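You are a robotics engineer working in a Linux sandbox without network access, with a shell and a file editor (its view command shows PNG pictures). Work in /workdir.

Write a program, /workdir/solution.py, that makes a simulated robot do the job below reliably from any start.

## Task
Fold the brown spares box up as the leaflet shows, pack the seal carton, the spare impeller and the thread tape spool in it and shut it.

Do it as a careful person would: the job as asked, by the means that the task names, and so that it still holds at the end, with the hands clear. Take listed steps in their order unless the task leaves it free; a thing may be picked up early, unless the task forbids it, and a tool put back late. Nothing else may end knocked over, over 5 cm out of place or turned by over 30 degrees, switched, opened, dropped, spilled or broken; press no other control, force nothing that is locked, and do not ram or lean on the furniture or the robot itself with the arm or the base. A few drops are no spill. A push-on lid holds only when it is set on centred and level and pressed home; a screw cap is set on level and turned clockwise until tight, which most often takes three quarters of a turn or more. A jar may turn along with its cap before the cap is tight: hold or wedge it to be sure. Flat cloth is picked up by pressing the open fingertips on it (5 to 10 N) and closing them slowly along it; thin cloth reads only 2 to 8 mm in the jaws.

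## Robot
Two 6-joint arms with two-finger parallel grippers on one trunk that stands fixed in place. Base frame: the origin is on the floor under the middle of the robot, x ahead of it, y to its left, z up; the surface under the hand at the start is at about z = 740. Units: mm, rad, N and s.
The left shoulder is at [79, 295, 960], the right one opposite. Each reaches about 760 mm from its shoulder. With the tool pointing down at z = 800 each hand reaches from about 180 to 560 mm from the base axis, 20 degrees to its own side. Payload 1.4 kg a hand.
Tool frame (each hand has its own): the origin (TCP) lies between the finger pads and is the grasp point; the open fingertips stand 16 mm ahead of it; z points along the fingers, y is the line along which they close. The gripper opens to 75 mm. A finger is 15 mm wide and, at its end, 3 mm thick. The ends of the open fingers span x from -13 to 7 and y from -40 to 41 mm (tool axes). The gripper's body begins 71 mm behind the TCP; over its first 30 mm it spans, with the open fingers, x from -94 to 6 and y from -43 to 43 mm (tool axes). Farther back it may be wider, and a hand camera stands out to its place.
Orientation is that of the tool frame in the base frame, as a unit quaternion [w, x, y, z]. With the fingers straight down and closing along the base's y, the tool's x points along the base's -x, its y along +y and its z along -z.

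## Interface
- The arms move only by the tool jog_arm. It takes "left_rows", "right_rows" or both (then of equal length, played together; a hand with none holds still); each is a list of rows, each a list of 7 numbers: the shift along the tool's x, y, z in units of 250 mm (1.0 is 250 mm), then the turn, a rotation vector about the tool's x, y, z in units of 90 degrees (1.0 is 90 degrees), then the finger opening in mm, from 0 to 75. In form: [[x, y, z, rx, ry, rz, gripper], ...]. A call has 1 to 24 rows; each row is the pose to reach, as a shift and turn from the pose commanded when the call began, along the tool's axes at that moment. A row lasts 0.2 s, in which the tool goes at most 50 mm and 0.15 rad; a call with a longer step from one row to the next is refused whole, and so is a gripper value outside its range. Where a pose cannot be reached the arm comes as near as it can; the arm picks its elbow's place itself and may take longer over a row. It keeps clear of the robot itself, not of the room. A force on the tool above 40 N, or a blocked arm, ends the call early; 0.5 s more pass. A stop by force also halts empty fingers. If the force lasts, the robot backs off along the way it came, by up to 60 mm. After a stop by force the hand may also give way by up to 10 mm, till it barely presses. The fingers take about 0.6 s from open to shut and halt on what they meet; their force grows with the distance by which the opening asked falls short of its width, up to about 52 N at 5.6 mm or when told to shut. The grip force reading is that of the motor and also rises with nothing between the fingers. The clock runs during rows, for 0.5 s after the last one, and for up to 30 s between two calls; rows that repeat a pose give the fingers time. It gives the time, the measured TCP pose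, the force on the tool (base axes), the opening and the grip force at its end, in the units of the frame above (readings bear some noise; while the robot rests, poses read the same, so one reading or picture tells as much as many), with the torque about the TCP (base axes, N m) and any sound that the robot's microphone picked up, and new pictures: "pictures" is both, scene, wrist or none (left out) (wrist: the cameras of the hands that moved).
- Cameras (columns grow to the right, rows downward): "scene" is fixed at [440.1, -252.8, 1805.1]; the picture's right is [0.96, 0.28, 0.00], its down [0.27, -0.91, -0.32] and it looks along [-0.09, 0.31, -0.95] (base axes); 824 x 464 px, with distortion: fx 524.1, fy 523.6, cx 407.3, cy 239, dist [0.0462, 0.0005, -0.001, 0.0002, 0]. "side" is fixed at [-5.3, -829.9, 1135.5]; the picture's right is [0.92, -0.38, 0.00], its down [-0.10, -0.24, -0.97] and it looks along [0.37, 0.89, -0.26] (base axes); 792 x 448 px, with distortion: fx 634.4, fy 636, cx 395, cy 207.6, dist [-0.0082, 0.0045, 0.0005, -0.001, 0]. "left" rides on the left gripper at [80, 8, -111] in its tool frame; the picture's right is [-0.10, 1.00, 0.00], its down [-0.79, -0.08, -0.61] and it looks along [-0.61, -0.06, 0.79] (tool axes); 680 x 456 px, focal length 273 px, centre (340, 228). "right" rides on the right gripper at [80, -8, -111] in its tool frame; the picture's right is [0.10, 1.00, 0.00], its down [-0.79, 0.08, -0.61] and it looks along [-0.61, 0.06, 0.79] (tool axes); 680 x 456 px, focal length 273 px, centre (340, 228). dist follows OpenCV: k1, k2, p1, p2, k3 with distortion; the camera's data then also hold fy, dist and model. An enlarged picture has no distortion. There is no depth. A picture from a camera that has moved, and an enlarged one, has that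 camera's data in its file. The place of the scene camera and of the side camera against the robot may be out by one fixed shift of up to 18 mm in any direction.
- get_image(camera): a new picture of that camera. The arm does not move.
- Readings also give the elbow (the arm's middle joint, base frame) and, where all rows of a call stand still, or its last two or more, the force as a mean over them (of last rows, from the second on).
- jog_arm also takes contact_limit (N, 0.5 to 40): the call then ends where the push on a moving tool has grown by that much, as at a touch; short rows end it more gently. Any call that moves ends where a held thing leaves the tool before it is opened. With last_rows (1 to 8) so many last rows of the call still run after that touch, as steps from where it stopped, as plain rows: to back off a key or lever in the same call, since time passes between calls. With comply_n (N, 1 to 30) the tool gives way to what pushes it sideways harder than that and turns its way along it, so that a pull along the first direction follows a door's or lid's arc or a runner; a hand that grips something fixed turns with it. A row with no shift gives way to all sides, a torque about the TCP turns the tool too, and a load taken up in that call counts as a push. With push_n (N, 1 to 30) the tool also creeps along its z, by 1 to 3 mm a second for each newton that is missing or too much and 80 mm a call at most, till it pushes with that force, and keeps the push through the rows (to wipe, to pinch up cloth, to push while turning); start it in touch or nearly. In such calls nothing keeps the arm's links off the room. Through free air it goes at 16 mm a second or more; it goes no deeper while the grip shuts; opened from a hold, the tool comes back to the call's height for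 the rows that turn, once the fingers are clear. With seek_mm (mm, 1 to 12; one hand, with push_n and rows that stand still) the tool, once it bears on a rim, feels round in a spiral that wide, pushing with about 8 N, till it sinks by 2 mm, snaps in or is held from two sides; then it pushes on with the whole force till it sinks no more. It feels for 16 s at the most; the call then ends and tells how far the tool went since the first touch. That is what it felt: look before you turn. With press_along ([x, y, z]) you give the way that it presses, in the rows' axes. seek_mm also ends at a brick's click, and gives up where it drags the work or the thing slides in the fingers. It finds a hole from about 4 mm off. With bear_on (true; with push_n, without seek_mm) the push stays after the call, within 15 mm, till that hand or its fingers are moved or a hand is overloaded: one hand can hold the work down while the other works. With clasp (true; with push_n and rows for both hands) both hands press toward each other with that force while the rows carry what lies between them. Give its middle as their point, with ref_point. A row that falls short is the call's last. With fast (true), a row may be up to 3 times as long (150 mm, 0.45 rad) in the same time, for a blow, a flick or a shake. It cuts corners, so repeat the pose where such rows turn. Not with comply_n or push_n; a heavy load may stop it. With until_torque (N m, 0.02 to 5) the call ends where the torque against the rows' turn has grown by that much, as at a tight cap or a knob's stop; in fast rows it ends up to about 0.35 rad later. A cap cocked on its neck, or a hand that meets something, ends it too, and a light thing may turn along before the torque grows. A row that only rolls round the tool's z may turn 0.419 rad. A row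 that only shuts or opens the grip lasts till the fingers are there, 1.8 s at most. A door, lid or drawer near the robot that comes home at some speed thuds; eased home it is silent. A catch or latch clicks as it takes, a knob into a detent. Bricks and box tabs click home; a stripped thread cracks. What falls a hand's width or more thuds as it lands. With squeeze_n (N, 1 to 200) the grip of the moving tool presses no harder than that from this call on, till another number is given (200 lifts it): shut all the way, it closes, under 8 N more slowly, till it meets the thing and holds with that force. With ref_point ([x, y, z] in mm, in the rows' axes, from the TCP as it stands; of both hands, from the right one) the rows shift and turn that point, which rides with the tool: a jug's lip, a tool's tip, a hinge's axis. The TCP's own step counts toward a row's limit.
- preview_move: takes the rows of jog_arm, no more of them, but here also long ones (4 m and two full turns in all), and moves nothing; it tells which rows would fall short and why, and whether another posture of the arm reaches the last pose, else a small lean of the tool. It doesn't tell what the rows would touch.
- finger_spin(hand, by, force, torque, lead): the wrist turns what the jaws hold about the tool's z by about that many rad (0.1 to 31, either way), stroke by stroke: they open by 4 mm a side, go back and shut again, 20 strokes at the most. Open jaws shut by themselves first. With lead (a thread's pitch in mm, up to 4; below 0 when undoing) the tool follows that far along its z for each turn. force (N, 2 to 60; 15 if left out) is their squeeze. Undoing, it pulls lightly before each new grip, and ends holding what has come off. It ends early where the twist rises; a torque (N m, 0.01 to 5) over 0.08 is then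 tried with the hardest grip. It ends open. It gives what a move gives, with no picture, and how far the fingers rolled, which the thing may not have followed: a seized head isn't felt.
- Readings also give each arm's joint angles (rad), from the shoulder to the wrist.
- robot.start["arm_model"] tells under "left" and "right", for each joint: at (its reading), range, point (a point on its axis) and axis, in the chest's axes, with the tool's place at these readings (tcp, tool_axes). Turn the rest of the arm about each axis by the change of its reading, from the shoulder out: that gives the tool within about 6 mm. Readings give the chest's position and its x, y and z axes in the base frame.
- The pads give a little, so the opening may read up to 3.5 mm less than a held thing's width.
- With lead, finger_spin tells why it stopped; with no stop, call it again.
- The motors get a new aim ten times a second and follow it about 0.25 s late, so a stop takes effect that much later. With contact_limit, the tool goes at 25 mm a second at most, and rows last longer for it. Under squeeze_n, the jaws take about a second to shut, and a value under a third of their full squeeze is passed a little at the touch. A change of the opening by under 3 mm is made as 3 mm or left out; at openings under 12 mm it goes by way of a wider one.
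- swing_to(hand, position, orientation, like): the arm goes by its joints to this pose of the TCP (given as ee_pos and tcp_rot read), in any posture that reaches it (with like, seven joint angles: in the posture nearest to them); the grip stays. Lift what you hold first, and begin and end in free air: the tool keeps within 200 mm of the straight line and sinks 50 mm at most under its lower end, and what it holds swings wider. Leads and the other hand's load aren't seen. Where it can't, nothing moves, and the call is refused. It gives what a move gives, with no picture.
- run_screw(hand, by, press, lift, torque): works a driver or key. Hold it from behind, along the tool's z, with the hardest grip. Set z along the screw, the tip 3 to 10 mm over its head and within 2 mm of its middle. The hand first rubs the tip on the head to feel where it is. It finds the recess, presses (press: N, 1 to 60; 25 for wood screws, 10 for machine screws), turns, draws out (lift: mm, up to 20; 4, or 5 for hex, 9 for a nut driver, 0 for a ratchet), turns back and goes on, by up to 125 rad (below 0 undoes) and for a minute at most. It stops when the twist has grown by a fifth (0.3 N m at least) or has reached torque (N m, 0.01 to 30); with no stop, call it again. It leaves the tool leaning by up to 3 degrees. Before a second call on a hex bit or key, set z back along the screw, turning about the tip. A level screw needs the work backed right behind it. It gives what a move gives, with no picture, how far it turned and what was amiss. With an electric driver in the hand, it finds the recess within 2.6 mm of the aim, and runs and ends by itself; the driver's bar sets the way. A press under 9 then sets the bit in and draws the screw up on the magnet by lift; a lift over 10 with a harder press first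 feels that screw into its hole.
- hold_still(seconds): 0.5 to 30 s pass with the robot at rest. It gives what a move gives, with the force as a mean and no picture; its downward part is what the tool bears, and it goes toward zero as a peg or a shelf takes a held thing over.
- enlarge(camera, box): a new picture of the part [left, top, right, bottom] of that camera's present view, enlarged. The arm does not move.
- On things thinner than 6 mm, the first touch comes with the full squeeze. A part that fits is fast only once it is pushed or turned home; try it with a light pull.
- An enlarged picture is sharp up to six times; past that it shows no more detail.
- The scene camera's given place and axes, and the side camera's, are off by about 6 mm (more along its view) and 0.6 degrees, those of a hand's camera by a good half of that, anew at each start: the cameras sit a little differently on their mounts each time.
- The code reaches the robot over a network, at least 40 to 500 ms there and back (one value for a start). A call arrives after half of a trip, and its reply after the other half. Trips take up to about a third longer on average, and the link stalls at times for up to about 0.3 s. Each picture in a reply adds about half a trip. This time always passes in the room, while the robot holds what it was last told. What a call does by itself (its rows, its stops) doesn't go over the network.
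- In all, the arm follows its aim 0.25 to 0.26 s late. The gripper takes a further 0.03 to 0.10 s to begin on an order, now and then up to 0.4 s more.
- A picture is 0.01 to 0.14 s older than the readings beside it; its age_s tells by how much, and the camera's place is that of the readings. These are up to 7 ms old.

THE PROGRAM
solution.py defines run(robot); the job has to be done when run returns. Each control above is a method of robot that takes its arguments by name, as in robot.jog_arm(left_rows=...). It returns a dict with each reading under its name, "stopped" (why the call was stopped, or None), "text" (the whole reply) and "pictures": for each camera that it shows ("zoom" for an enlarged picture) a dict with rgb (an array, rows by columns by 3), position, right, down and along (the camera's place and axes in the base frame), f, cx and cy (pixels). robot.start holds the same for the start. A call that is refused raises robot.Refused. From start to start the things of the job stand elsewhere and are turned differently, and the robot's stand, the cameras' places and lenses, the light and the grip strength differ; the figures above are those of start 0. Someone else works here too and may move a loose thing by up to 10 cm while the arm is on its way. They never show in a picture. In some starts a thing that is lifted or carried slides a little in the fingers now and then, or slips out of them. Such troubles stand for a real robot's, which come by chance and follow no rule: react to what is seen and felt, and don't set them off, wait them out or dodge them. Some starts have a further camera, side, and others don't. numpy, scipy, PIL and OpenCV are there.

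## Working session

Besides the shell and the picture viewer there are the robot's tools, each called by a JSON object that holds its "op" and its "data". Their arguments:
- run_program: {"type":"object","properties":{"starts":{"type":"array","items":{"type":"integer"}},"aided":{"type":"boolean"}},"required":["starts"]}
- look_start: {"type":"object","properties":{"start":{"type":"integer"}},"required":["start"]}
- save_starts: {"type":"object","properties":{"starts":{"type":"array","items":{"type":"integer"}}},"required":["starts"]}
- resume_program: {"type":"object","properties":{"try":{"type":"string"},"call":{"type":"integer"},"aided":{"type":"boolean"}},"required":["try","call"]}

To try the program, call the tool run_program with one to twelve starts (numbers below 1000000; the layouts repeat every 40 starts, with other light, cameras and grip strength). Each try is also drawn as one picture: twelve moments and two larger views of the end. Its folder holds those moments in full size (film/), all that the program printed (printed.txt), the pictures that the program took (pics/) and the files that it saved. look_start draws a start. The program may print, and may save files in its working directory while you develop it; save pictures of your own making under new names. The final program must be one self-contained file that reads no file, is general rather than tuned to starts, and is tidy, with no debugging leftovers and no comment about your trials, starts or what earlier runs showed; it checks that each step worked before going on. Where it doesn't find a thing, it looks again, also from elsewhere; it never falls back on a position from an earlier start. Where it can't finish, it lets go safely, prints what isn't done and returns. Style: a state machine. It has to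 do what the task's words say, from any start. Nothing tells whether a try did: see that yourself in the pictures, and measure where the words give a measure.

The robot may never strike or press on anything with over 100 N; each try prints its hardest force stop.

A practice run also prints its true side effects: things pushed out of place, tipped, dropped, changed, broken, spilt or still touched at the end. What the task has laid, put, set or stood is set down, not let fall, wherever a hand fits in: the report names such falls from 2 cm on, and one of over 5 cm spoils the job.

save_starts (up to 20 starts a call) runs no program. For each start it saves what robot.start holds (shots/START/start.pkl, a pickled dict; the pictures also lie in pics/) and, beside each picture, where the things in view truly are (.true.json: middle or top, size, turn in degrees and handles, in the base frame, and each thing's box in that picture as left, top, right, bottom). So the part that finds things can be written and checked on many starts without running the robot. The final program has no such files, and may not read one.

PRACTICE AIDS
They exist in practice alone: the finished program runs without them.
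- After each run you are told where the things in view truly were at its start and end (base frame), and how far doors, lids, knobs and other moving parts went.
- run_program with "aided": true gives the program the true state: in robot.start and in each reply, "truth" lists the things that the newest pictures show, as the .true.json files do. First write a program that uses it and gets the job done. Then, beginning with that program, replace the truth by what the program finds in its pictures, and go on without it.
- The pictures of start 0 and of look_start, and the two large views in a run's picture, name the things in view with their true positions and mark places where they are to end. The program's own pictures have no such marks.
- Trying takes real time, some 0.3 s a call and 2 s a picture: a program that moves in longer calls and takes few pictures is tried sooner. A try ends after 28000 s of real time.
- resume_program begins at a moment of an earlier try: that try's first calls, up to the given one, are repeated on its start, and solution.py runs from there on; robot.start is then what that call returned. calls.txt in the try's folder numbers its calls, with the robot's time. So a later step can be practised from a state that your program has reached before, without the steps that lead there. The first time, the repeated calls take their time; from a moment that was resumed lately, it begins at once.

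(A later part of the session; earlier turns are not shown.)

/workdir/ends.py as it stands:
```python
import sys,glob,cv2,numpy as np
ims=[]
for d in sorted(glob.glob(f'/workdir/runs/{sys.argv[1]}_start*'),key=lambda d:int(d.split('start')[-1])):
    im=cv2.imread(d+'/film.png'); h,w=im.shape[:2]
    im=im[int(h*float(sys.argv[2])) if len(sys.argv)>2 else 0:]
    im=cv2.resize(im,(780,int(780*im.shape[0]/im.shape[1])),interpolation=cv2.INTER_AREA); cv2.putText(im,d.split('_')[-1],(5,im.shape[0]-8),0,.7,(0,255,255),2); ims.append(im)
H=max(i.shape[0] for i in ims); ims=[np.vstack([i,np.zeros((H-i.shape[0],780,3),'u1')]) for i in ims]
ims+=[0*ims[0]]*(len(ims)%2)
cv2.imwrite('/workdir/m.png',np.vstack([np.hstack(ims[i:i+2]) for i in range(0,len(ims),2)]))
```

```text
truly, parts that move: brown spares box left side turns from 90 (shut) to 0 (open) degrees: -0 at the start, -0 to 144.6 on the way, 89.7 at the end; brown spares box left front ear turns from 90 (shut) to 0 (open) degrees: -0 at the start, -18.6 to 147.4 on the way, 89.6 at the end; brown spares box left back ear turns from 90 (shut) to 0 (open) degrees: 0 at the start, -18.8 to 147.7 on the way, 89.5 at the end; brown spares box inner wall turns from 90 (shut) to 0 (open) degrees: -0 at the start, -0.1 to 109.8 on the way, 99.4 at the end; brown spares box left lid wing turns from 90 (shut) to 0 (open) degrees: 0 at the start, 0 to 149.6 on the way, 89 at the end; brown spares box front wall turns from 90 (shut) to 0 (open) degrees: -0 at the start, -0.9 to 90.6 on the way, 89.6 at the end; brown spares box back wall turns from 90 (shut) to 0 (open) degrees: -0 at the start, -1.8 to 90.4 on the way, 87.8 at the end; brown spares box wall top turns from 90 (shut) to 0 (open) degrees: -0 at the start, -1.6 to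 97.8 on the way, 79.8 at the end
While folding the wings and the flap: a move was stopped: out of reach.
The box is folded, packed and shut.

start 98: the program ran to its end; ended at 1936 s after 769 calls; force stops 0; side effects: none; picture: runs/100_start98/film.png
truly, at the start (base frame, mm): brown spares box middle [420.0, 259.0, 741.0], turned -4.0 degrees; seal carton middle [406.0, 11.0, 752.0], turned 30.0 degrees; brown spares box inside top [421.0, 261.0, 743.0], turned -4.0 degrees; spare impeller middle [557.0, -11.0, 751.0], turned -172.0 degrees; thread tape spool middle [622.0, -150.0, 749.0], turned 175.0 degrees; brown spares box left side middle [307.0, 268.0, 741.0], turned to -0.0 degrees (shut 90.0, open 0.0); brown spares box left front ear middle [300.0, 175.0, 741.0], turned to -0.0 degrees (shut 90.0, open 0.0); brown spares box front wall middle [413.0, 165.0, 741.0], turned to -0.0 degrees (shut 90.0, open 0.0); brown spares box wall top middle [411.0, 134.0, 741.0], turned to -0.0 degrees (shut 90.0, open 0.0); brown spares box inner wall middle [409.0, 104.0, 741.0], turned to -0.0 degrees (shut 90.0, open 0.0); brown spares box left back ear middle [314.0, 360.0, 741.0], turned to 0.0 degrees (shut 90.0, open 0.0); brown spares box back wall middle [427.0, 353.0, 741.0], turned to -0.0 degrees (shut 90.0, open 0.0); brown spares box right side middle [534.0, 251.0, 741.0], turned to -0.0 degrees (shut 90.0, open 0.0); brown spares box right front ear middle [527.0, 158.0, 741.0], turned to -0.0 degrees (shut 90.0, open 0.0); brown spares box right back ear middle [541.0, 343.0, 741.0], turned to 0.0 degrees (shut 90.0, open 0.0); brown spares box lid middle [434.0, 442.0, 741.0], turned to -0.0 degrees (shut 90.0, open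 0.0)
truly, at the end (base frame, mm): brown spares box middle [403.0, 189.0, 741.0], turned 20.0 degrees; seal carton middle [356.0, 169.0, 755.0], turned 111.0 degrees; brown spares box inside top [402.0, 190.0, 743.0], turned 20.0 degrees; spare impeller middle [393.0, 202.0, 754.0], turned -58.0 degrees; thread tape spool middle [448.0, 198.0, 752.0], turned -177.0 degrees; brown spares box back wall middle [379.0, 252.0, 769.0], turned to 87.8 degrees (shut 90.0, open 0.0); brown spares box left back ear middle [327.0, 228.0, 769.0], turned to 89.5 degrees (shut 90.0, open 0.0); brown spares box right back ear middle [434.0, 268.0, 769.0], turned to 89.5 degrees (shut 90.0, open 0.0); brown spares box lid middle [400.0, 195.0, 795.0], turned to 93.7 degrees (shut 90.0, open 0.0); brown spares box left lid wing middle [324.0, 164.0, 774.0], turned to 88.2 degrees (shut 90.0, open 0.0); brown spares box left side middle [322.0, 159.0, 769.0], turned to 89.6 degrees (shut 90.0, open 0.0); brown spares box right lid wing middle [479.0, 222.0, 774.0], turned to 88.4 degrees (shut 90.0, open 0.0); brown spares box right side middle [484.0, 219.0, 769.0], turned to 89.6 degrees (shut 90.0, open 0.0); brown spares box wall top middle [425.0, 129.0, 797.0], turned to 80.5 degrees (shut 90.0, open 0.0); brown spares box lid flap middle [422.0, 137.0, 770.0], turned to 86.1 degrees (shut 90.0, open 0.0); brown spares box inner wall middle [424.0, 133.0, 770.0], turned to 98.7 degrees (shut 90.0, open 0.0)
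truly, parts that move: brown spares box left side turns from 90 (shut) to 0 (open) degrees: -0 at the start, -0 to 146.6 on the way, 89.6 at the end; brown spares box left front ear turns from 90 (shut) to 0 (open) degrees: -0 at the start, -24.1 to 147.1 on the way, 89.6 at the end; brown spares box front wall turns from 90 (shut) to 0 (open) degrees: -0 at the start, -3.2 to 90.5 on the way, 89.6 at the end; brown spares box wall top turns from 90 (shut) to 0 (open) degrees: -0 at the start, -1.5 to 97.4 on the way, 80.5 at the end; brown spares box inner wall turns from 90 (shut) to 0 (open) degrees: -0 at the start, -0 to 107.7 on the way, 98.7 at the end; brown spares box left back ear turns from 90 (shut) to 0 (open) degrees: 0 at the start, -24.4 to 148.1 on the way, 89.5 at the end; brown spares box back wall turns from 90 (shut) to 0 (open) degrees: -0 at the start, -1.3 to 90.4 on the way, 87.8 at the end; brown spares box right side turns from 90 (shut) to 0 (open) degrees: -0 at the start, -0 to 148.2 on the way, 89.6 at the end
While standing the sides up: the box does not look as expected.
The box is folded, packed and shut.

start 99: the program ran to its end; ended at 2867 s after 1051 calls; force stops 0; side effects: none; picture: runs/100_start99/film.png
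truly, at the start (base frame, mm): brown spares box middle [459.0, 92.0, 741.0], turned 2.0 degrees; seal carton middle [427.0, -164.0, 752.0], turned -15.0 degrees; brown spares box inside top [459.0, 94.0, 743.0], turned 2.0 degrees; spare impeller middle [626.0, -105.0, 751.0], turned -11.0 degrees; thread tape spool middle [395.0, -289.0, 749.0], turned 159.0 degrees; brown spares box left side middle [345.0, 89.0, 741.0], turned to -0.0 degrees (shut 90.0, open 0.0); brown spares box left back ear middle [343.0, 182.0, 741.0], turned to 0.0 degrees (shut 90.0, open 0.0); brown spares box left front ear middle [348.0, -4.0, 741.0], turned to -0.0 degrees (shut 90.0, open 0.0); brown spares box back wall middle [457.0, 186.0, 741.0], turned to -0.0 degrees (shut 90.0, open 0.0); brown spares box left lid wing middle [352.0, 275.0, 741.0], turned to 0.0 degrees (shut 90.0, open 0.0); brown spares box front wall middle [462.0, -2.0, 741.0], turned to -0.0 degrees (shut 90.0, open 0.0); brown spares box wall top middle [462.0, -33.0, 741.0], turned to -0.0 degrees (shut 90.0, open 0.0); brown spares box lid middle [454.0, 275.0, 741.0], turned to -0.0 degrees (shut 90.0, open 0.0); brown spares box inner wall middle [463.0, -64.0, 741.0], turned to -0.0 degrees (shut 90.0, open 0.0); brown spares box right side middle [573.0, 95.0, 741.0], turned to -0.0 degrees (shut 90.0, open 0.0); brown spares box right back ear middle [571.0, 188.0, 741.0], turned to 0.0 degrees (shut 90.0, open 0.0)
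truly, at the end (base frame, mm): brown spares box middle [395.0, 205.0, 741.0], turned 24.0 degrees; seal carton middle [346.0, 177.0, 755.0], turned -66.0 degrees; brown spares box inside top [394.0, 207.0, 743.0], turned 24.0 degrees; spare impeller middle [394.0, 212.0, 754.0], turned 42.0 degrees; thread tape spool middle [442.0, 219.0, 758.0], turned -86.0 degrees; brown spares box back wall middle [367.0, 267.0, 769.0], turned to 87.8 degrees (shut 90.0, open 0.0); brown spares box left back ear middle [317.0, 239.0, 769.0], turned to 89.5 degrees (shut 90.0, open 0.0); brown spares box right back ear middle [421.0, 287.0, 769.0], turned to 89.5 degrees (shut 90.0, open 0.0); brown spares box lid middle [392.0, 212.0, 794.0], turned to 94.4 degrees (shut 90.0, open 0.0); brown spares box left lid wing middle [318.0, 176.0, 774.0], turned to 88.5 degrees (shut 90.0, open 0.0); brown spares box left side middle [316.0, 169.0, 769.0], turned to 89.7 degrees (shut 90.0, open 0.0); brown spares box right lid wing middle [468.0, 244.0, 774.0], turned to 88.8 degrees (shut 90.0, open 0.0); brown spares box right side middle [474.0, 241.0, 769.0], turned to 89.7 degrees (shut 90.0, open 0.0); brown spares box wall top middle [421.0, 147.0, 797.0], turned to 80.0 degrees (shut 90.0, open 0.0); brown spares box lid flap middle [418.0, 155.0, 769.0], turned to 85.4 degrees (shut 90.0, open 0.0); brown spares box inner wall middle [420.0, 151.0, 771.0], turned to 99.1 degrees (shut 90.0, open 0.0)
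truly, parts that move: brown spares box left side turns from 90 (shut) to 0 (open) degrees: -0 at the start, -0 to 144.4 on the way, 89.7 at the end; brown spares box left back ear turns from 90 (shut) to 0 (open) degrees: 0 at the start, -18.3 to 148 on the way, 89.5 at the end; brown spares box left front ear turns from 90 (shut) to 0 (open) degrees: -0 at the start, -18 to 147.8 on the way, 89.6 at the end; brown spares box back wall turns from 90 (shut) to 0 (open) degrees: -0 at the start, -3.7 to 90.4 on the way, 87.8 at the end; brown spares box left lid wing turns from 90 (shut) to 0 (open) degrees: 0 at the start, 0 to 148.3 on the way, 88.5 at the end; brown spares box front wall turns from 90 (shut) to 0 (open) degrees: -0 at the start, -0.4 to 90.5 on the way, 89.6 at the end; brown spares box wall top turns from 90 (shut) to 0 (open) degrees: -0 at the start, -1.2 to 97.8 on the way, 80 at the end; brown spares box lid turns from 90 (shut) to 0 (open) degrees: -0 at the start, -0.7 to 94.4 on the way, 94.4 at the end
While folding the wings and the flap: the edge of panel flap does not come up.
While folding the wings and the flap: the edge of panel flap does not come up.
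While folding the wings and the flap: the edge of panel flap does not come up.
While folding the wings and the flap: the edge of panel flap does not come up.
The box is folded, packed and shut.

start 100: the program ran to its end; ended at 2085 s after 781 calls; force stops 0; side effects: none; picture: runs/100_start100/film.png
truly, at the start (base frame, mm): brown spares box middle [404.0, 52.0, 741.0], turned -30.0 degrees; seal carton middle [444.0, -282.0, 752.0], turned -57.0 degrees; brown spares box inside top [404.0, 54.0, 743.0], turned -30.0 degrees; spare impeller middle [439.0, -189.0, 751.0], turned -46.0 degrees; thread tape spool middle [626.0, -231.0, 749.0], turned 117.0 degrees; brown spares box left side middle [305.0, 110.0, 741.0], turned to -0.0 degrees (shut 90.0, open 0.0); brown spares box left back ear middle [352.0, 190.0, 741.0], turned to 0.0 degrees (shut 90.0, open 0.0); brown spares box left front ear middle [258.0, 30.0, 741.0], turned to -0.0 degrees (shut 90.0, open 0.0); brown spares box back wall middle [451.0, 134.0, 741.0], turned to -0.0 degrees (shut 90.0, open 0.0); brown spares box front wall middle [356.0, -29.0, 741.0], turned to -0.0 degrees (shut 90.0, open 0.0); brown spares box wall top middle [340.0, -56.0, 741.0], turned to -0.0 degrees (shut 90.0, open 0.0); brown spares box left lid wing middle [410.0, 265.0, 741.0], turned to 0.0 degrees (shut 90.0, open 0.0); brown spares box inner wall middle [325.0, -82.0, 741.0], turned to -0.0 degrees (shut 90.0, open 0.0); brown spares box lid middle [497.0, 210.0, 741.0], turned to -0.0 degrees (shut 90.0, open 0.0); brown spares box right side middle [502.0, -6.0, 741.0], turned to -0.0 degrees (shut 90.0, open 0.0); brown spares box right back ear middle [549.0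, 74.0, 741.0], turned to 0.0 degrees (shut 90.0, open 0.0)
truly, at the end (base frame, mm): brown spares box middle [452.0, 169.0, 741.0], turned 11.0 degrees; seal carton middle [404.0, 149.0, 755.0], turned -78.0 degrees; brown spares box inside top [451.0, 170.0, 743.0], turned 11.0 degrees; spare impeller middle [446.0, 176.0, 754.0], turned 80.0 degrees; thread tape spool middle [499.0, 178.0, 752.0], turned 145.0 degrees; brown spares box left back ear middle [383.0, 220.0, 769.0], turned to 89.5 degrees (shut 90.0, open 0.0); brown spares box back wall middle [438.0, 235.0, 769.0], turned to 87.8 degrees (shut 90.0, open 0.0); brown spares box left lid wing middle [370.0, 157.0, 773.0], turned to 88.3 degrees (shut 90.0, open 0.0); brown spares box right back ear middle [495.0, 242.0, 769.0], turned to 89.5 degrees (shut 90.0, open 0.0); brown spares box left side middle [367.0, 152.0, 769.0], turned to 89.7 degrees (shut 90.0, open 0.0); brown spares box lid middle [450.0, 175.0, 794.0], turned to 94.5 degrees (shut 90.0, open 0.0); brown spares box right lid wing middle [531.0, 189.0, 773.0], turned to 90.6 degrees (shut 90.0, open 0.0); brown spares box right side middle [537.0, 186.0, 769.0], turned to 89.7 degrees (shut 90.0, open 0.0); brown spares box left front ear middle [408.0, 95.0, 769.0], turned to 89.6 degrees (shut 90.0, open 0.0); brown spares box wall top middle [464.0, 106.0, 797.0], turned to 79.9 degrees (shut 90.0, open 0.0); brown spares box lid flap middle [462.0, 114.0, 768.0], turned to 85.3 degrees (shut 90.0, open 0.0)
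truly, parts that move: brown spares box left side turns from 90 (shut) to 0 (open) degrees: -0 at the start, -0 to 147 on the way, 89.7 at the end; brown spares box left back ear turns from 90 (shut) to 0 (open) degrees: 0 at the start, -25.5 to 148.2 on the way, 89.5 at the end; brown spares box left front ear turns from 90 (shut) to 0 (open) degrees: -0 at the start, -25.2 to 148.5 on the way, 89.6 at the end; brown spares box back wall turns from 90 (shut) to 0 (open) degrees: -0 at the start, -0.9 to 90.4 on the way, 87.8 at the end; brown spares box front wall turns from 90 (shut) to 0 (open) degrees: -0 at the start, -0.5 to 90.4 on the way, 89.6 at the end; brown spares box wall top turns from 90 (shut) to 0 (open) degrees: -0 at the start, -1.3 to 97.8 on the way, 79.9 at the end; brown spares box left lid wing turns from 90 (shut) to 0 (open) degrees: 0 at the start, 0 to 148.1 on the way, 88.3 at the end; brown spares box inner wall turns from 90 (shut) to 0 (open) degrees: -0 at the start, -0.4 to 108 on the way, 99.2 at the end
While standing the sides up: the edge of panel R does not come up.
The box is folded, packed and shut.

start 65: the program ran to its end; ended at 2217 s after 850 calls; force stops 0; side effects: none; picture: runs/100_start65/film.png
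truly, at the start (base frame, mm): brown spares box middle [368.0, 178.0, 741.0], turned -23.0 degrees; seal carton middle [419.0, -62.0, 752.0], turned -112.0 degrees; brown spares box inside top [368.0, 180.0, 743.0], turned -23.0 degrees; spare impeller middle [338.0, -80.0, 751.0], turned 173.0 degrees; thread tape spool middle [380.0, -208.0, 749.0], turned -115.0 degrees; brown spares box inner wall middle [307.0, 35.0, 741.0], turned to -0.0 degrees (shut 90.0, open 0.0); brown spares box left front ear middle [226.0, 138.0, 741.0], turned to -0.0 degrees (shut 90.0, open 0.0); brown spares box wall top middle [319.0, 63.0, 741.0], turned to -0.0 degrees (shut 90.0, open 0.0); brown spares box front wall middle [331.0, 91.0, 741.0], turned to -0.0 degrees (shut 90.0, open 0.0); brown spares box right front ear middle [436.0, 48.0, 741.0], turned to -0.0 degrees (shut 90.0, open 0.0); brown spares box left side middle [263.0, 223.0, 741.0], turned to -0.0 degrees (shut 90.0, open 0.0); brown spares box left back ear middle [299.0, 308.0, 741.0], turned to 0.0 degrees (shut 90.0, open 0.0); brown spares box back wall middle [404.0, 265.0, 741.0], turned to -0.0 degrees (shut 90.0, open 0.0); brown spares box right side middle [473.0, 134.0, 741.0], turned to -0.0 degrees (shut 90.0, open 0.0); brown spares box right back ear middle [509.0, 219.0, 741.0], turned to 0.0 degrees (shut 90.0, open 0.0); brown spares box left lid wing middle [346.0, 390.0, 741.0], turned to 0.0 degrees (shut 90.0, open 0.0)
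truly, at the end (base frame, mm): brown spares box middle [356.0, 274.0, 741.0], turned 25.0 degrees; seal carton middle [309.0, 249.0, 755.0], turned -66.0 degrees; brown spares box inside top [355.0, 275.0, 743.0], turned 25.0 degrees; spare impeller middle [341.0, 298.0, 754.0], turned -91.0 degrees; thread tape spool middle [397.0, 282.0, 752.0], turned 1.0 degrees; brown spares box back wall middle [328.0, 335.0, 769.0], turned to 87.8 degrees (shut 90.0, open 0.0); brown spares box left back ear middle [277.0, 308.0, 769.0], turned to 89.5 degrees (shut 90.0, open 0.0); brown spares box right back ear middle [381.0, 355.0, 769.0], turned to 89.5 degrees (shut 90.0, open 0.0); brown spares box lid middle [353.0, 280.0, 794.0], turned to 94.1 degrees (shut 90.0, open 0.0); brown spares box left lid wing middle [279.0, 244.0, 774.0], turned to 88.4 degrees (shut 90.0, open 0.0); brown spares box left side middle [277.0, 238.0, 769.0], turned to 89.7 degrees (shut 90.0, open 0.0); brown spares box right lid wing middle [429.0, 313.0, 774.0], turned to 88.7 degrees (shut 90.0, open 0.0); brown spares box right side middle [435.0, 310.0, 769.0], turned to 89.7 degrees (shut 90.0, open 0.0); brown spares box wall top middle [382.0, 216.0, 797.0], turned to 80.1 degrees (shut 90.0, open 0.0); brown spares box lid flap middle [379.0, 224.0, 769.0], turned to 85.7 degrees (shut 90.0, open 0.0); brown spares box inner wall middle [381.0, 220.0, 771.0], turned to 99.1 degrees (shut 90.0, open 0.0)
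truly, parts that move: brown spares box inner wall turns from 90 (shut) to 0 (open) degrees: -0 at the start, -0 to 109.6 on the way, 99.1 at the end; brown spares box left front ear turns from 90 (shut) to 0 (open) degrees: -0 at the start, -24.4 to 148.6 on the way, 89.6 at the end; brown spares box wall top turns from 90 (shut) to 0 (open) degrees: -0 at the start, -1.5 to 98 on the way, 80.1 at the end; brown spares box front wall turns from 90 (shut) to 0 (open) degrees: -0 at the start, -2 to 90.5 on the way, 89.6 at the end; brown spares box right front ear turns from 90 (shut) to 0 (open) degrees: -0 at the start, -26.7 to 148.2 on the way, 89.6 at the end; brown spares box left side turns from 90 (shut) to 0 (open) degrees: -0 at the start, -0 to 146.7 on the way, 89.7 at the end; brown spares box left back ear turns from 90 (shut) to 0 (open) degrees: 0 at the start, -24.6 to 147.7 on the way, 89.5 at the end; brown spares box back wall turns from 90 (shut) to 0 (open) degrees: -0 at the start, -0.7 to 90.4 on the way, 87.8 at the end
While standing the sides up: the box does not look as expected.
While packing the parts: the box leaves the hand no room.
While packing the parts: the box leaves the hand no room.
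While packing the parts: the box leaves the hand no room.
While packing the parts: the box leaves the hand no room.
While packing the parts: the box leaves the hand no room.
While packing the parts: the box leaves the hand no room.
While packing the parts: the box leaves the hand no room.
While packing the parts: the box leaves the hand no room.
While packing the parts: the box leaves the hand no room.
While packing the parts: the box leaves the hand no room.
Not done: packing the parts; shutting the lid
```

```bash
cd /workdir && python ends.py 100 .62 && ls runs/100_start65 && ls runs/100_start65/pics | tail -30 && tail -70 runs/100_start65/calls.txt | cut -c1-200
```

```text
calls.txt
film
film.png
pics
printed.txt
solution.py
842_scene.json
842_scene.png
844_left.json
844_left.png
848_right.json
848_right.png
853_scene.json
853_scene.png
855_left.json
855_left.png
859_right.json
859_right.png
864_scene.json
864_scene.png
866_left.json
866_left.png
870_right.json
870_right.png
875_scene.json
875_scene.png
877_left.json
877_left.png
881_right.json
881_right.png
886_scene.json
886_scene.png
888_left.json
888_left.png
892_right.json
892_right.png
781 2031.7 s jog_arm
782 2034.0 s jog_arm
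783 2039.6 s jog_arm
784 2042.5 s jog_arm
785 2042.8 s get_image
786 2046.2 s jog_arm
787 2046.4 s get_image
788 2049.7 s jog_arm
789 2055.3 s jog_arm
790 2058.0 s jog_arm
791 2058.2 s get_image
792 2061.0 s jog_arm
793 2063.3 s jog_arm
794 2068.9 s jog_arm
795 2071.6 s jog_arm
796 2071.8 s get_image
797 2075.4 s jog_arm
798 2075.6 s get_image
799 2078.9 s jog_arm
800 2084.5 s jog_arm
801 2087.2 s jog_arm
802 2087.4 s get_image
803 2090.2 s jog_arm
804 2092.5 s jog_arm
805 2098.1 s jog_arm
806 2100.9 s jog_arm
807 2101.1 s get_image
808 2104.5 s jog_arm
809 2104.7 s get_image
810 2108.0 s jog_arm
811 2113.7 s jog_arm
812 2116.4 s jog_arm
813 2116.6 s get_image
814 2119.3 s jog_arm
815 2121.7 s jog_arm
816 2127.3 s jog_arm
817 2130.0 s jog_arm
818 2130.2 s get_image
819 2133.6 s jog_arm
820 2133.8 s get_image
821 2137.1 s jog_arm
822 2142.7 s jog_arm
823 2145.4 s jog_arm
824 2145.6 s get_image
825 2148.4 s jog_arm
826 2150.7 s jog_arm
827 2156.4 s jog_arm
828 2159.1 s jog_arm
829 2159.3 s get_image
830 2162.7 s jog_arm
831 2162.9 s get_image
832 2166.2 s jog_arm
833 2171.8 s jog_arm
834 2174.5 s jog_arm
835 2174.7 s get_image
836 2177.5 s jog_arm
837 2179.8 s jog_arm
838 2185.4 s jog_arm
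839 2188.1 s jog_arm
840 2188.3 s get_image
841 2191.7 s jog_arm
842 2191.9 s get_image
843 2195.2 s jog_arm
844 2201.0 s jog_arm
845 2203.7 s jog_arm
846 2203.9 s get_image
847 2206.3 s jog_arm
848 2208.7 s jog_arm
849 2214.3 s jog_arm
850 2217.0 s jog_arm
```

View /workdir/m.png

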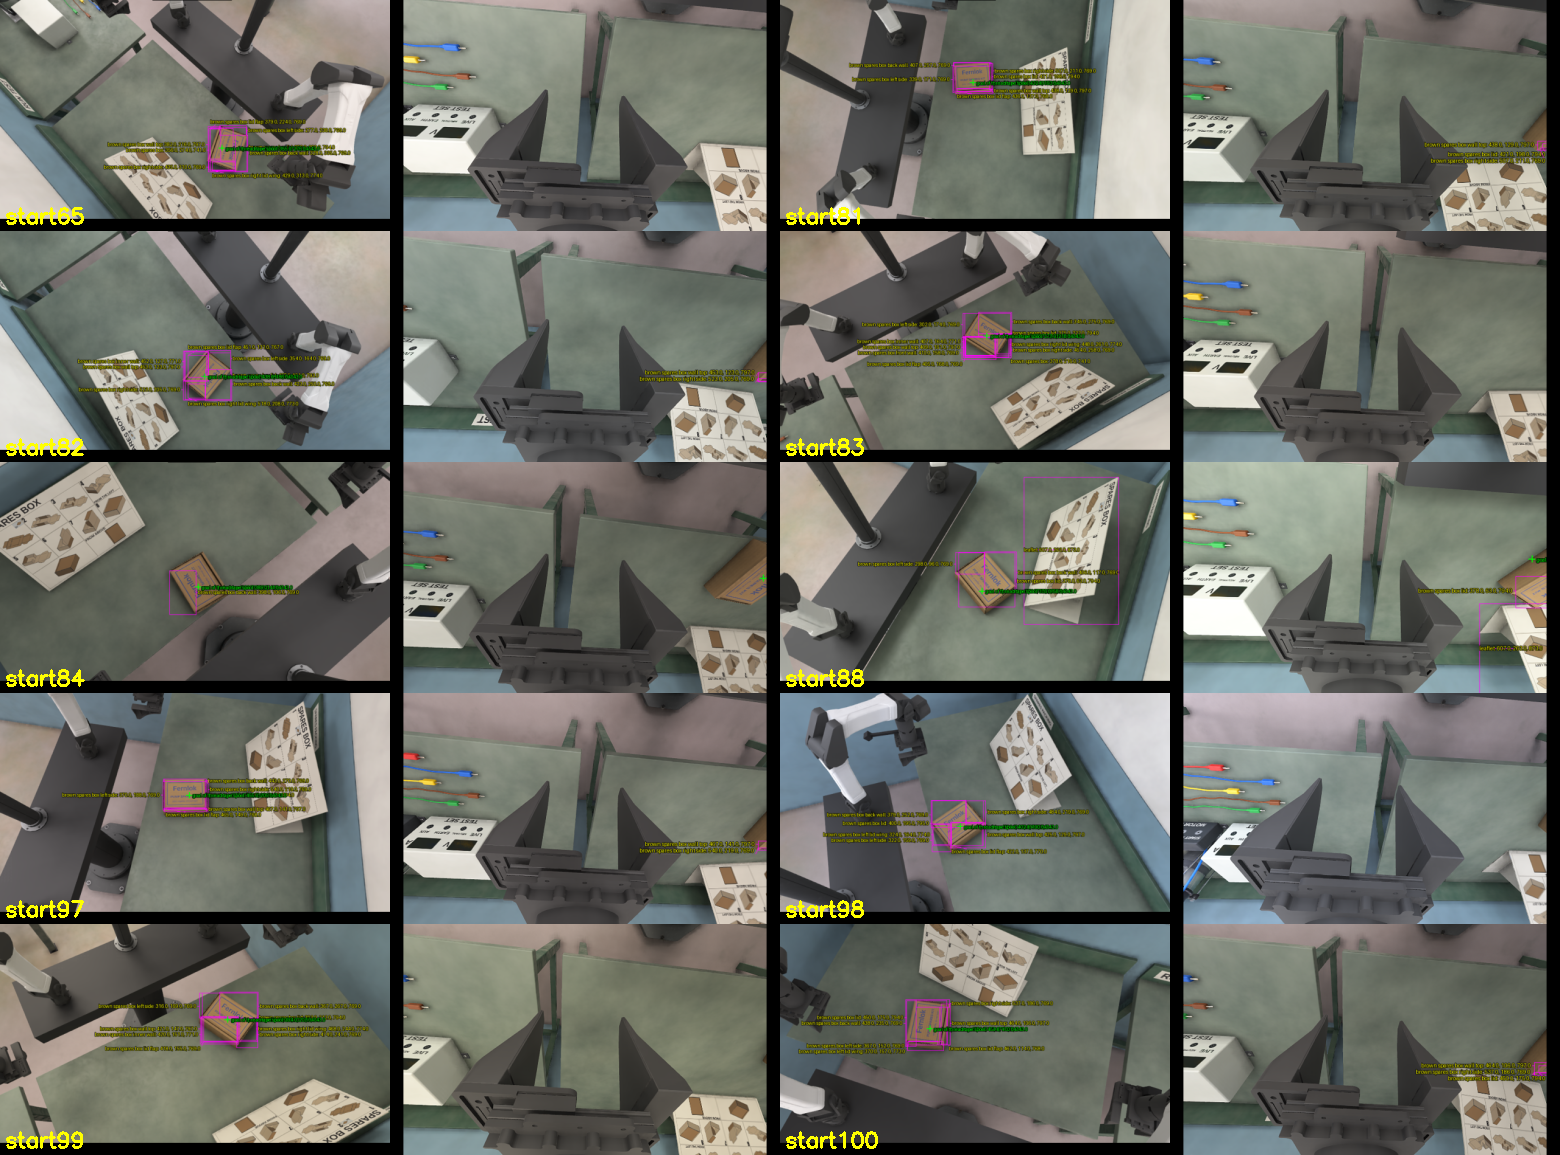

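```bash
cd /workdir && cat sv.py
```

```text
from itertools import islice
from core import *

# ---------------------------------------------------------------- the bench, the leaflet and the parts

BENCH_SIZE = 620, 1192
LEAFLET = np.array([(x, 192 * t, 265 * t) for x in range(-210, 211, 14) for t in np.linspace(0, 1, 24)])


def bench_colour(view, belief):
    """Redness, blueness and brightness of the bench round the box."""
    ring = np.array([(r * np.cos(a), r * np.sin(a), 0) for r in (190, 240, 290) for a in np.arange(0, 6.28, .05)]) + belief.box()[1]
    u, v = np.clip(view.pixels(ring, *belief.camera(view)), 0, np.array(view.red.shape[::-1]) - 1).astype(int).T
    colours = np.c_[view.red[v, u], view.blue[v, u], view.light[v, u]][(view.hidden[v, u] == 0) & (view.card[v, u] < 0)]
    greenest = np.argsort(colours[:, 0] + colours[:, 1])
    return np.median(colours[greenest[:len(greenest) // 2]], 0)


def find_bench(view, belief, colour):
    """The least and the greatest x and y of the bench's free top."""
    xs, ys = np.arange(40, 800, 4.), np.arange(-800, 960, 4.)
    ground = np.stack(np.meshgrid(xs, ys, BENCH, indexing='ij'), -1)[:, :, 0]
    alike = (np.hypot(view.red - colour[0], view.blue - colour[1]) < .065) & (abs(view.light - colour[2]) < .6)
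    evidence = np.where((view.card > 0) | (view.hidden > 0) & (view.hidden != view.BY_SHELF), 0, 2. * alike - 1)
    evidence = map_coordinates(evidence, view.pixels(ground, *belief.camera(view)).transpose(2, 0, 1)[::-1], order=0)
    front = np.argmax(np.cumsum(evidence[xs < 450][::-1, abs(ys - 50) < 400].mean(1))[::-1])
    length, rim = BENCH_SIZE[1] // 4, -np.ones(10)
    fit = np.convolve(np.minimum(evidence[front + 8:front + 110].mean(0), .1), np.r_[2 * rim, np.ones(length), 2 * rim], 'valid')
    corner = np.array([xs[front], ys[np.argmax(fit) + len(rim)]])
    return np.array([corner, corner + BENCH_SIZE])


def find_leaflet(view, belief, colour):
    """Points on the leaflet, which leans back from its foot."""
    evidence = np.clip((view.light - colour[2] + 3 * (view.red - colour[0]) - .27) / .1, -1, 1) * (view.card < 0)
    rim = [(x, 192 * t, 265 * t) for x in (-232, 232) for t in np.linspace(0, 1, 12)] + [(x, -20, 0) for x in range(-210, 211, 14)]
    place = view.match(evidence, LEAFLET[::7], rim, np.array([640, 150, -np.pi / 2]), (200, 360, rad(48)), (20, 5), *belief.camera(view))
    return LEAFLET @ turn(Z, place[2]).T + [*place[:2], BENCH]


def circle(radius, height):
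    return [(radius * np.cos(a), radius * np.sin(a), height) for a in np.arange(20) * np.pi / 10]


class Part:
    """A thing to be packed. The jaws close along its y; its place is its x, y and yaw."""

    name, corners, slot, is_round = '', None, None, True

    def __init__(self):
        self.place, self.moved_aside = None, False
        self.spot = None        # its place in the box frame, once it is packed
        self.corners = np.array(self.corners, float)
        self.width, self.height = np.ptp(self.corners[:, 1:], axis=0)
        footprint = fill(outline_of(self.corners)[:, :2], 6)
        self.body = np.vstack([np.insert(footprint, 2, z, axis=1) for z in np.linspace(0, self.height, 4)])

    def coloured(self, view):
        """Where a picture has this part's colours."""
        raise NotImplementedError

    def catch(self, outward):
        """How far out from its middle lies the edge of its top over which a fingertip can draw it back."""
        top = self.corners[self.corners[:, 2] == self.height]
        return (top @ turn(Z, self.place[2]).T @ outward).max()

    def points(self, place, shape=None):
        return (self.body if shape is None else shape) @ turn(Z, place[2]).T + [*place[:2], BENCH + CARD * (self.spot is not None)]

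    def outline(self, view, camera, place):
        return cv2.convexHull(view.pixels(self.points(place, self.corners), *camera).clip(-3e3, 3e3).astype('f4'))[:, 0]

    def share_shown(self, view, camera, mask):
        """How much of the part shows in its colours where it is expected."""
        inside = cv2.fillConvexPoly(np.zeros_like(view.hidden), self.outline(view, camera, self.place).round().astype('i4'), 1) > 0
        return (mask & inside).sum() / (inside.sum() + 50)

    def find(self, view, camera, bounds, mask, screened):
        """The part's place in a picture, or None."""
        against = np.where(screened, 0, np.where(view.card > 0, .3, 1)).astype('f4')
        _, labels, stats, middles = cv2.connectedComponentsWithStats(cv2.morphologyEx(mask.astype('u1'), cv2.MORPH_CLOSE, np.ones((3, 3))))
        best = .55, None
        for label in 1 + np.flatnonzero(stats[1:, 4] > 40):
            place = np.array([*view.on_plane(middles[label], BENCH + self.height / 2, *camera)[:2], 0])
            if (place[:2] > bounds[0] - 20).all() and (place[:2] < bounds[1] + 20).all():
                score, place = self.fit(view, camera, (mask & (labels == label)) - against, place)
                expected = self.place is not None and np.linalg.norm(place[:2] - self.place[:2]) < 25
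                best = max(best, (score + .3 * (expected and score > .55), place), key=lambda entry: entry[0])
        return best[1]

    def fit(self, view, camera, evidence, place):
        """Lays the part's outline over a patch of its colour; gives how well they agree, and the place."""
        hull = self.outline(view, camera, place)
        size = np.ptp(hull, axis=0).max()
        if not (.25 < (evidence > 0).sum() / (cv2.contourArea(hull) + 1) < 1.6 and size < 300):
            return 0, place
        scale, corner = 60 / size, hull.mean(0) - size
        patch = cv2.warpAffine(evidence, np.c_[scale * np.eye(2), -scale * corner], (120, 120))

        def inside(place):
            corners = np.round((self.outline(view, camera, place) - corner) * scale * 16).astype('i4')
            return cv2.fillConvexPoly(np.zeros((120, 120), 'u1'), corners, 1, shift=4) > 0

        def best_of(places):
            return max(places, key=lambda place: patch[inside(place)].sum())

        moves = np.eye(3)[:2] if self.is_round else np.diag([1, 1, .04])
        for step in (6, 4, 3, 2, 2, 1, 1, .5, .5):
            if step > 2 and not self.is_round:
                place = best_of([place + yaw * Z for yaw in rad(np.arange(-90, 90, 10))])
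            for move in moves:
                place = best_of([place + k * step * move for k in (0, -1, 1, -2, 2)])
        covered = inside(place)
        hits, misses, spilt = patch[covered].clip(0).sum(), -patch[covered].clip(None, 0).sum(), patch[~covered].clip(0).sum()
        return hits / (hits + misses + spilt + 1) * (hits > .4 * covered.sum()), place


class Carton(Part):
    name, slot, is_round = 'seal carton', (-53, -4), False
    corners = list(product((-20, 20), (-27.5, 27.5), (0, 24)))

    def coloured(self, view):
        return (view.blue > .12) & (view.blue - view.red > .24)


class Impeller(Part):
    name, slot = 'spare impeller', (-3, 28)
    corners = circle(26, 0) + circle(25, 11) + circle(7, 22)

    def coloured(self, view):
        return view.red > .42


class Spool(Part):
    name, slot = 'thread tape spool', (46, -14)
    corners = circle(27, 0) + circle(27, 18)

    def catch(self, outward):
        return -10      # the near edge of its hole

    def coloured(self, view):
        around = cv2.morphologyEx(view.light, cv2.MORPH_OPEN, np.ones((21, 21) if view.camera == 'scene' else (71, 71)))
        white = (view.light > np.maximum(around + .33, np.median(view.light[view.hidden == 0]) + .27)) & (abs(view.red - view.blue) < .27)
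        return white | (view.red < -.33) & (view.blue < -.17)


class Scout:
    """Finds the bench and what is on it."""

    def __init__(self, rig):
        self.rig, self.belief = rig, rig.belief
        self.bench, self.parts = None, [Impeller(), Carton(), Spool()]

    def survey(self):
        for hand in HANDS:
            self.rig.park(hand)
        self.belief.forget()
        view = self.rig.overview()
        self.belief.x[Belief.BOX] = 440, 100, 0
        if not self.belief.find_box(view, (220, 360, np.pi), (20, 8, 3)):
            raise Trouble('the blank is not to be seen')
        self.map_bench(view)
        for hand in HANDS:      # the hands' cameras also tell how the scene camera is off
            any(self.belief.explain([glance]) > .8 for glance in self.box_views(hand))
            self.rig.park(hand)
        view = self.rig.overview()
        if not self.belief.see_box(view):
            raise Trouble('the cameras do not agree on where the blank is')
        self.map_bench(view)
        for part in self.parts:
            self.locate(part)

    def map_bench(self, view):
        colour = bench_colour(view, self.belief)
        leaflet = self.rig.obstacles['leaflet'] = find_leaflet(view, self.belief, colour)
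        view.hide(leaflet[::3], *self.belief.camera(view), 20)
        self.bench = find_bench(view, self.belief, colour)
        self.bench[1, 1] = max(self.bench[1, 1] - 30, self.rig.REST['left'][0][1] + 85)
        walls = shell([*self.bench[0] - 20, BENCH], [*self.bench[1] + 10, BENCH + 360], 14)
        self.rig.obstacles['walls'] = walls[(walls[:, :2] > self.bench[1] + 9).any(1)]
        self.spot_parts(view)

    def walls_in_front(self, view, camera):
        """Where a picture shows the outsides of the box's panels."""
        (R, t), walls = self.belief.box(), np.zeros_like(view.hidden)
        for name, (Rp, tp) in panel_poses(self.belief.angles()).items():
            if (camera[0] - t - R @ tp) @ R @ Rp[:, 2] < 0:
                corners = (np.insert(PANELS[name][3], 2, 0, axis=1) @ Rp.T + tp) @ R.T + t
                cv2.fillPoly(walls, [view.pixels(corners, *camera).clip(-3e3, 3e3).astype('i4')], 1)
        return walls > 0

    def masks(self, view, camera):
        """Where a picture has each part's colours, and where a part might be behind something."""
        view.hide(self.rig.obstacles['leaflet'], *camera, 20)
        masks = [part.coloured(view) & (view.hidden == 0) for part in self.parts]
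        return masks, np.any([*masks, view.hidden > 0, self.walls_in_front(view, camera)], 0)

    def sight(self, part, view, higher):
        """A part's place as seen by a camera that is higher than believed, or None."""
        place, axes = self.belief.camera(view)
        camera = place + higher * Z, axes
        masks, screened = self.masks(view, camera)
        return part.find(view, camera, self.bench, masks[self.parts.index(part)], screened)

    def spot_parts(self, view):
        """Notes the places of those parts that a picture shows, and gives these parts."""
        camera, (R, t), yaw, seen = self.belief.camera(view), self.belief.box(), self.belief.x[Belief.BOX][2], []
        masks, screened = self.masks(view, camera)
        for part, mask in zip(self.parts, masks):
            if part.spot is not None:
                part.place = np.array([*(R[:2, :2] @ part.spot[:2] + t[:2]), part.spot[2] + yaw])
                share = part.share_shown(view, camera, mask)
                if share > .12 and (share < .6 or view.camera not in HANDS):     # it is there, but does not show its exact place
                    seen.append(part)
                    continue
            place = part.find(view, camera, self.bench, mask, screened)
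            if place is None:
                continue
            if part.place is not None:      # of the yaws that look alike, the nearest
                place[2] = part.place[2] + (not part.is_round) * ((place[2] - part.place[2] + np.pi / 2) % np.pi - np.pi / 2)
            spot = np.array([*(place[:2] - t[:2]) @ R[:2, :2], place[2] - yaw])
            self.put_down(part, place, spot if self.belief.angles()['F'] > 80 and (abs(spot[:2]) < (80, 60)).all() else None)
            seen.append(part)
        return seen

    def put_down(self, part, place, spot=None):
        """Notes where a part lies: on the bench, in the box, or, with no place, nowhere that is known."""
        part.place, part.spot = place, spot
        self.rig.obstacles.pop(part.name, None)
        if place is not None and spot is None:
            self.rig.obstacles[part.name] = part.points(place)

    def viewpoints(self, hand, target):
        """Takes a hand to one pose after the other from which its camera sees a point of the bench."""
        chain = self.rig.arms[hand].chain
        self.rig.park(other(hand))
        for swerve, back, up in ((0, 60, 160), (40, 110, 150), (-40, 110, 150), (0, 220, 200), (0, 60, 230)):
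            away = (chain.foot - target) * [1, 1, 0]
            back, away = max(back, np.linalg.norm(away) - 430), turn(Z, rad(swerve)) @ unit(away)
            tip, R = (target + back * away) * [1, 1, 0] + (BENCH + up) * Z, upright(away, np.clip((back - 130) / 8, 0, 20))
            q = self.rig.solve(hand, tip, R, .05)
            if q is not None and self.rig.clearance(hand, q, 75, self.rig.surroundings(hand)) > 30:
                with suppress(Trouble):
                    self.rig.travel(hand, tip, R, 75)
                    yield self.rig.glance(hand)

    def nearer_hand(self, point):
        return min(HANDS, key=lambda hand: np.linalg.norm(self.rig.arms[hand].chain.foot - point))

    def box_views(self, hand):
        R, t = self.belief.box()
        return self.viewpoints(hand, t + 30 * R[:, 1])

    def look_round(self, outcomes):
        """Finds the box and the angles of its creases anew, from above and from both sides."""
        bent = {name: angle for name, angle in self.belief.angles().items() if abs(angle) > 8 or any(name in known for known in outcomes)}
        guesses, views = [{**bent, **outcome} for outcome in ({}, *outcomes)], [self.rig.overview()]
        self.belief.box_nudged()
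        self.belief.explain(views, guesses)
        for hand in HANDS:
            views += islice(self.box_views(hand), 1)
        self.belief.box_nudged(2, 1)
        if self.belief.explain(views, guesses, 1) < .5:
            self.belief.doubt_calibration()
            raise Trouble('the box is not to be made out')

    def count_packed(self):
        """Looks into the open box; a part that is not to be seen there has to be searched for."""
        missing = set(self.parts) - set(self.spot_parts(self.rig.overview()))
        for hand in HANDS:
            views = self.viewpoints(hand, self.belief.box()[1])
            while missing and (view := next(views, None)):
                missing -= set(self.spot_parts(view))
        for part in missing:
            self.put_down(part, None)

    def locate(self, part):
        """Searches the bench and the box for a part whose place is not known."""
        if part.place is not None:
            return
        for hand in HANDS:
            self.rig.park(hand)
        if part in self.spot_parts(self.rig.overview()):
            return
        targets = [self.belief.box()[1]] + [np.array([*self.bench[0] + (x, y), BENCH]) for y in (160, 420, 700, 980) for x in (130, 380)]
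        for count, target in product((1, 3), targets):
            if any(part in self.spot_parts(view) for view in islice(self.viewpoints(self.nearer_hand(target), target), count)):
                return
        raise Trouble(f'the {part.name} is not to be seen')
```

```bash
cd /workdir && grep -n "^class \|    def " job.py | head -150 && sed -n '/^class State/,$p' job.py
```

```text
47:class Way:
56:    def keys(self):
60:class Across(Way):
65:    def __init__(self, name, side, lean, along=0):
77:    def pose(self, x, w, tilt, y=0):
82:    def polar(self, radius, angle):
86:    def scoop_keys(self):
90:class Pinch(Across):
95:    def keys(self):
100:class Swing(Across):
105:    def __init__(self, name, side, lean, top):
110:    def viewing(self):
113:    def keys(self):
118:class Stand(Swing):
121:    def keys(self):
125:class Grasp(Way):
130:    def __init__(self, name, angles, flip, lean):
138:    def pose(self, back=0, **angles):
142:    def keys(self):
146:class Handle(Grasp):
149:    def __init__(self, name, angles, flip, lean, rise):
160:class EarTurn(Grasp):
165:    def __init__(self, name, angles, flip, lean):
171:    def at(self, angle, back=0):
174:    def start(self):
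177:    def first(self, back=0):
180:    def keys(self):
184:class Lift(Grasp):
189:    def __init__(self, name, angles, flip, lean):
193:    def keys(self):
197:class WallGrasp(Way):
202:    def __init__(self, u, flip, lean):
206:    def pose(self, back=0):
209:    def keys(self):
217:class Shut(Way):
228:    def __init__(self, angles, side, lean, u):
238:    def at(self, wall, lid, tilt, gap, back=0):
244:    def push(self, wall, lid, tilt, gap):
248:    def keys(self):
253:class PressShut(Shut):
256:    def keys(self):
260:class Hold(Way):
265:    def __init__(self, v, direction, lean):
271:    def pose(self, up=0):
274:    def keys(self):
282:class Roll(Across):
292:    def __init__(self, side, lean):
299:    def by_inner_wall(self, wall, bend, radius):
303:    def deep(self, wall, top, back=0):
307:    def behind(self, wall, off=0, back=0):
313:    def astride(self, height, tilt, gap):
317:    def keys(self):
323:class Take:
326:    def __init__(self, direction, lean):
331:    def pose(self, place, up=0):
335:class Put(Way):
343:    def __init__(self, part, direction, lean, hands, others):
359:    def pose(self, up=0, spot=None):
362:    def keys(self):
374:class Planner:
381:    def __init__(self, rig, scout):
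387:    def note_failure(self):
390:    def failures(self, hand, way):
394:    def voxels(self, points):
397:    def map_room(self):
404:    def room(self, points, places):
409:    def on_bench(self, places, points, margin):
413:    def free(self, places):
419:    def clear_of_box(self, ways):
438:    def pair(self, ways, holding):
444:    def joints(self, hand, way, places):
450:    def reaches(self, hand, ways, places, wanted):
459:    def ranked(self, hand, ways, place, avoid, wanted):
469:    def at(self, place, ways, holding, wanted):
486:    def change(self, start, goal):
491:    def standing_sides(self):
494:    def routes(self):
514:    def station(self, ways, holding, wanted):
537:    def path(self, goal):
543:    def carrier(self, route):
564:class Carrier:
569:    def __init__(self, rig, scout, planner):
573:    def note(self, *args, **options):
576:    def trees(self, hand, part):
582:    def worth(self, hand, poses, gap, trees):
590:    def takes(self, hand, part, place, leans, trees, crosswise=False):
597:    def confirm(self, hand, part):
606:    def straddle(self, hand, part, take):
622:    def pick(self, hand, part, take):
640:    def still_holds(self, hand, part):
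644:    def release(self, hand, gap, up):
650:    def set_down(self, hand, part, take, place):
661:    def move_aside(self, part):
681:    def pull(self, part):
686:        def tips(R):
707:    def make_handy(self, part):
716:    def clear_away(self):
726:class Folder:
729:    def __init__(self, rig, scout):
735:    def note(self, *args, **options):
738:    def leg(self, pose, **options):
742:    def local(self, point):
746:    def miss(self, hand, pose):
750:    def insist(self, hand, pose, direction):
761:    def approach(self, hand, pose, grip):
769:    def check(self, hand, guesses=({},)):
775:    def has_card(self, hand):
778:    def prepare(self, ways, holding=()):
807:    def slide(self, goal, hand, way):
834:    def ease_out(self, name):
838:    def hold(self, hand, way, press=12):
844:    def let_go(self, hand, way):
848:    def measure(self, hand, spread=8, otherwise=(), **expected):
855:    def pinch(self, hand, way):
861:        def tilting_moment():
865:        def rolled(tilt):
903:    def scoop(self, hand, way):
910:        def outer_tip(x, w, **options):
922:    def swing(self, hand, way):
940:    def lift_edge(self, hand, way):
947:    def stand(self, names):
958:    def lift_inner_wall(self):
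962:    def turn_an_ear(self, names):
972:    def turn_ear(self, hand, way):
988:    def raise_wall(self, hand, way):
1003:    def break_top(self, hand, way):
1018:        def legs(*path):
1036:    def tuck(self, hand, way):
1052:    def clamp(self, hand, way):
1071:    def roll(self):
1087:    def grasp_wall(self, hand, way):
1095:    def release_wall(self, hand, way):
1098:    def lift_lid(self):
1117:    def push_lid(self, hand, way, path):
1126:    def push_lid_upright(self):
1141:    def raise_back_wall(self):
1149:    def pack(self, part):
1152:        def takes(hand, lean):
1188:    def shut(self):
1207:    def press_lid(self, hand, way):
1217:    def shut_fully(self):
1225:class State(Enum):
1239:class Job:
1244:    def __init__(self, robot):
1252:    def troubles(self):
1256:    def run(self):
1271:    def short_of(self, **angles):
1274:    def survey(self):
1278:    def sides(self):
1285:    def back_ears(self):
class State(Enum):
    SURVEY = 'finding the blank and the parts'
    SIDES = 'standing the sides up'
    BACK_EARS = 'turning the back ears in'
    FRONT_EARS = 'turning the front ears in'
    FRONT_WALL = 'rolling the front wall over the ears'
    WINGS = 'folding the wings and the flap'
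    BACK_WALL = 'raising the back wall'
    PACK = 'packing the parts'
    SHUT = 'shutting the lid'
    RECOVER = 'letting go and looking anew'
    DONE = 'done'


class Job:
    """Each state checks whether its step is done and passes on, or else has a go at it and stays."""

    GOES = 14       # in any one state

    def __init__(self, robot):
        self.rig = Rig(robot)
        self.belief, self.scout = self.rig.belief, Scout(self.rig)
        self.folder = Folder(self.rig, self.scout)
        self.state = self.interrupted = State.SURVEY
        self.goes = Counter()

    @property
    def troubles(self):
        """What a step may raise; a picture that makes no sense may also upset the reckoning."""
        return Trouble, self.rig.robot.Refused, ArithmeticError, LookupError, ValueError, cv2.error

    def run(self):
        while self.state is not State.DONE:
            self.goes[self.state] += 1
            if self.goes[self.state] > self.GOES * (2 if self.state is State.RECOVER else 1):
                return self.give_up()
            try:
                self.state = getattr(self, self.state.name.lower())()
            except self.troubles as trouble:
                print(f'While {self.state.value}: {trouble}.')
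                if self.state is not State.RECOVER:
                    self.interrupted = self.state
                    self.folder.planner.note_failure()
                self.state = State.RECOVER
        print('The box is folded, packed and shut.')

    def short_of(self, **angles):
        return [name for name, angle in angles.items() if self.belief.angles()[name] < angle]

    def survey(self):
        self.scout.survey()
        return State.SIDES

    def sides(self):
        names = self.short_of(L=83, R=83)
        if not names:
            return State.BACK_EARS
        self.folder.stand(names)
        return State.SIDES

    def back_ears(self):
        names = self.short_of(LB=76, RB=76)
        if not names:
            return State.FRONT_EARS
        self.folder.turn_an_ear(names)
        return State.BACK_EARS

    def front_ears(self):
        names = self.short_of(LF=76, RF=76)
        if not names:
            return State.FRONT_WALL
        if len(names) == 2 and self.short_of(I=13):     # later the ears would be in the hand's way
            self.folder.lift_inner_wall()
        else:
            self.folder.turn_an_ear(names)
        return State.FRONT_EARS

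    def front_wall(self):
        if self.rig.clicks and not self.short_of(F=82):
            self.belief.expect(.5, **Roll.LOCKED, L=89.7, R=89.7, LF=89.6, RF=89.6)
            return State.WINGS
        self.folder.roll()
        return State.FRONT_WALL

    def wings(self):
        names = self.short_of(LW=82, RW=82, flap=62)
        if not names:
            return State.BACK_WALL
        self.folder.stand(names)
        return State.WINGS

    def back_wall(self):
        if self.short_of(B=14):
            self.folder.lift_lid()
        elif self.short_of(B=36):
            self.folder.raise_back_wall()
        else:
            return State.PACK
        return State.BACK_WALL

    def pack(self):
        for part in self.scout.parts:
            self.scout.locate(part)
            if part.spot is None:
                self.folder.pack(part)
                return State.PACK
        self.scout.count_packed()
        return State.PACK if any(part.spot is None for part in self.scout.parts) else State.SHUT

    def shut(self):
        if any(part.spot is None for part in self.scout.parts):
            return State.PACK
        if self.folder.tight:
            self.folder.ease_out(self.folder.tight.pop())
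            return State.SHUT
        if self.short_of(B=78, lid=74):
            self.folder.shut()
            return State.SHUT
        if self.short_of(B=83, lid=88):
            self.folder.shut_fully()
            return State.SHUT
        for hand in HANDS:
            self.rig.park(hand)
        return State.DONE

    def let_go(self):
        last = self.rig.last_moved
        for hand in (last, other(last)):
            self.rig.back_off(hand)
        for hand in (last, other(last)):
            self.rig.park(hand)

    def recover(self):
        self.let_go()
        if self.interrupted is not State.SURVEY:
            self.scout.look_round(self.folder.outcomes)
        return self.interrupted

    def give_up(self):
        with suppress(*self.troubles):
            self.let_go()
        steps = list(State)[:-2]
        first = steps.index(self.interrupted if self.state is State.RECOVER else self.state)
        print('Not done:', '; '.join(state.value for state in steps[first:]))


def run(robot):
    Job(robot).run()
```

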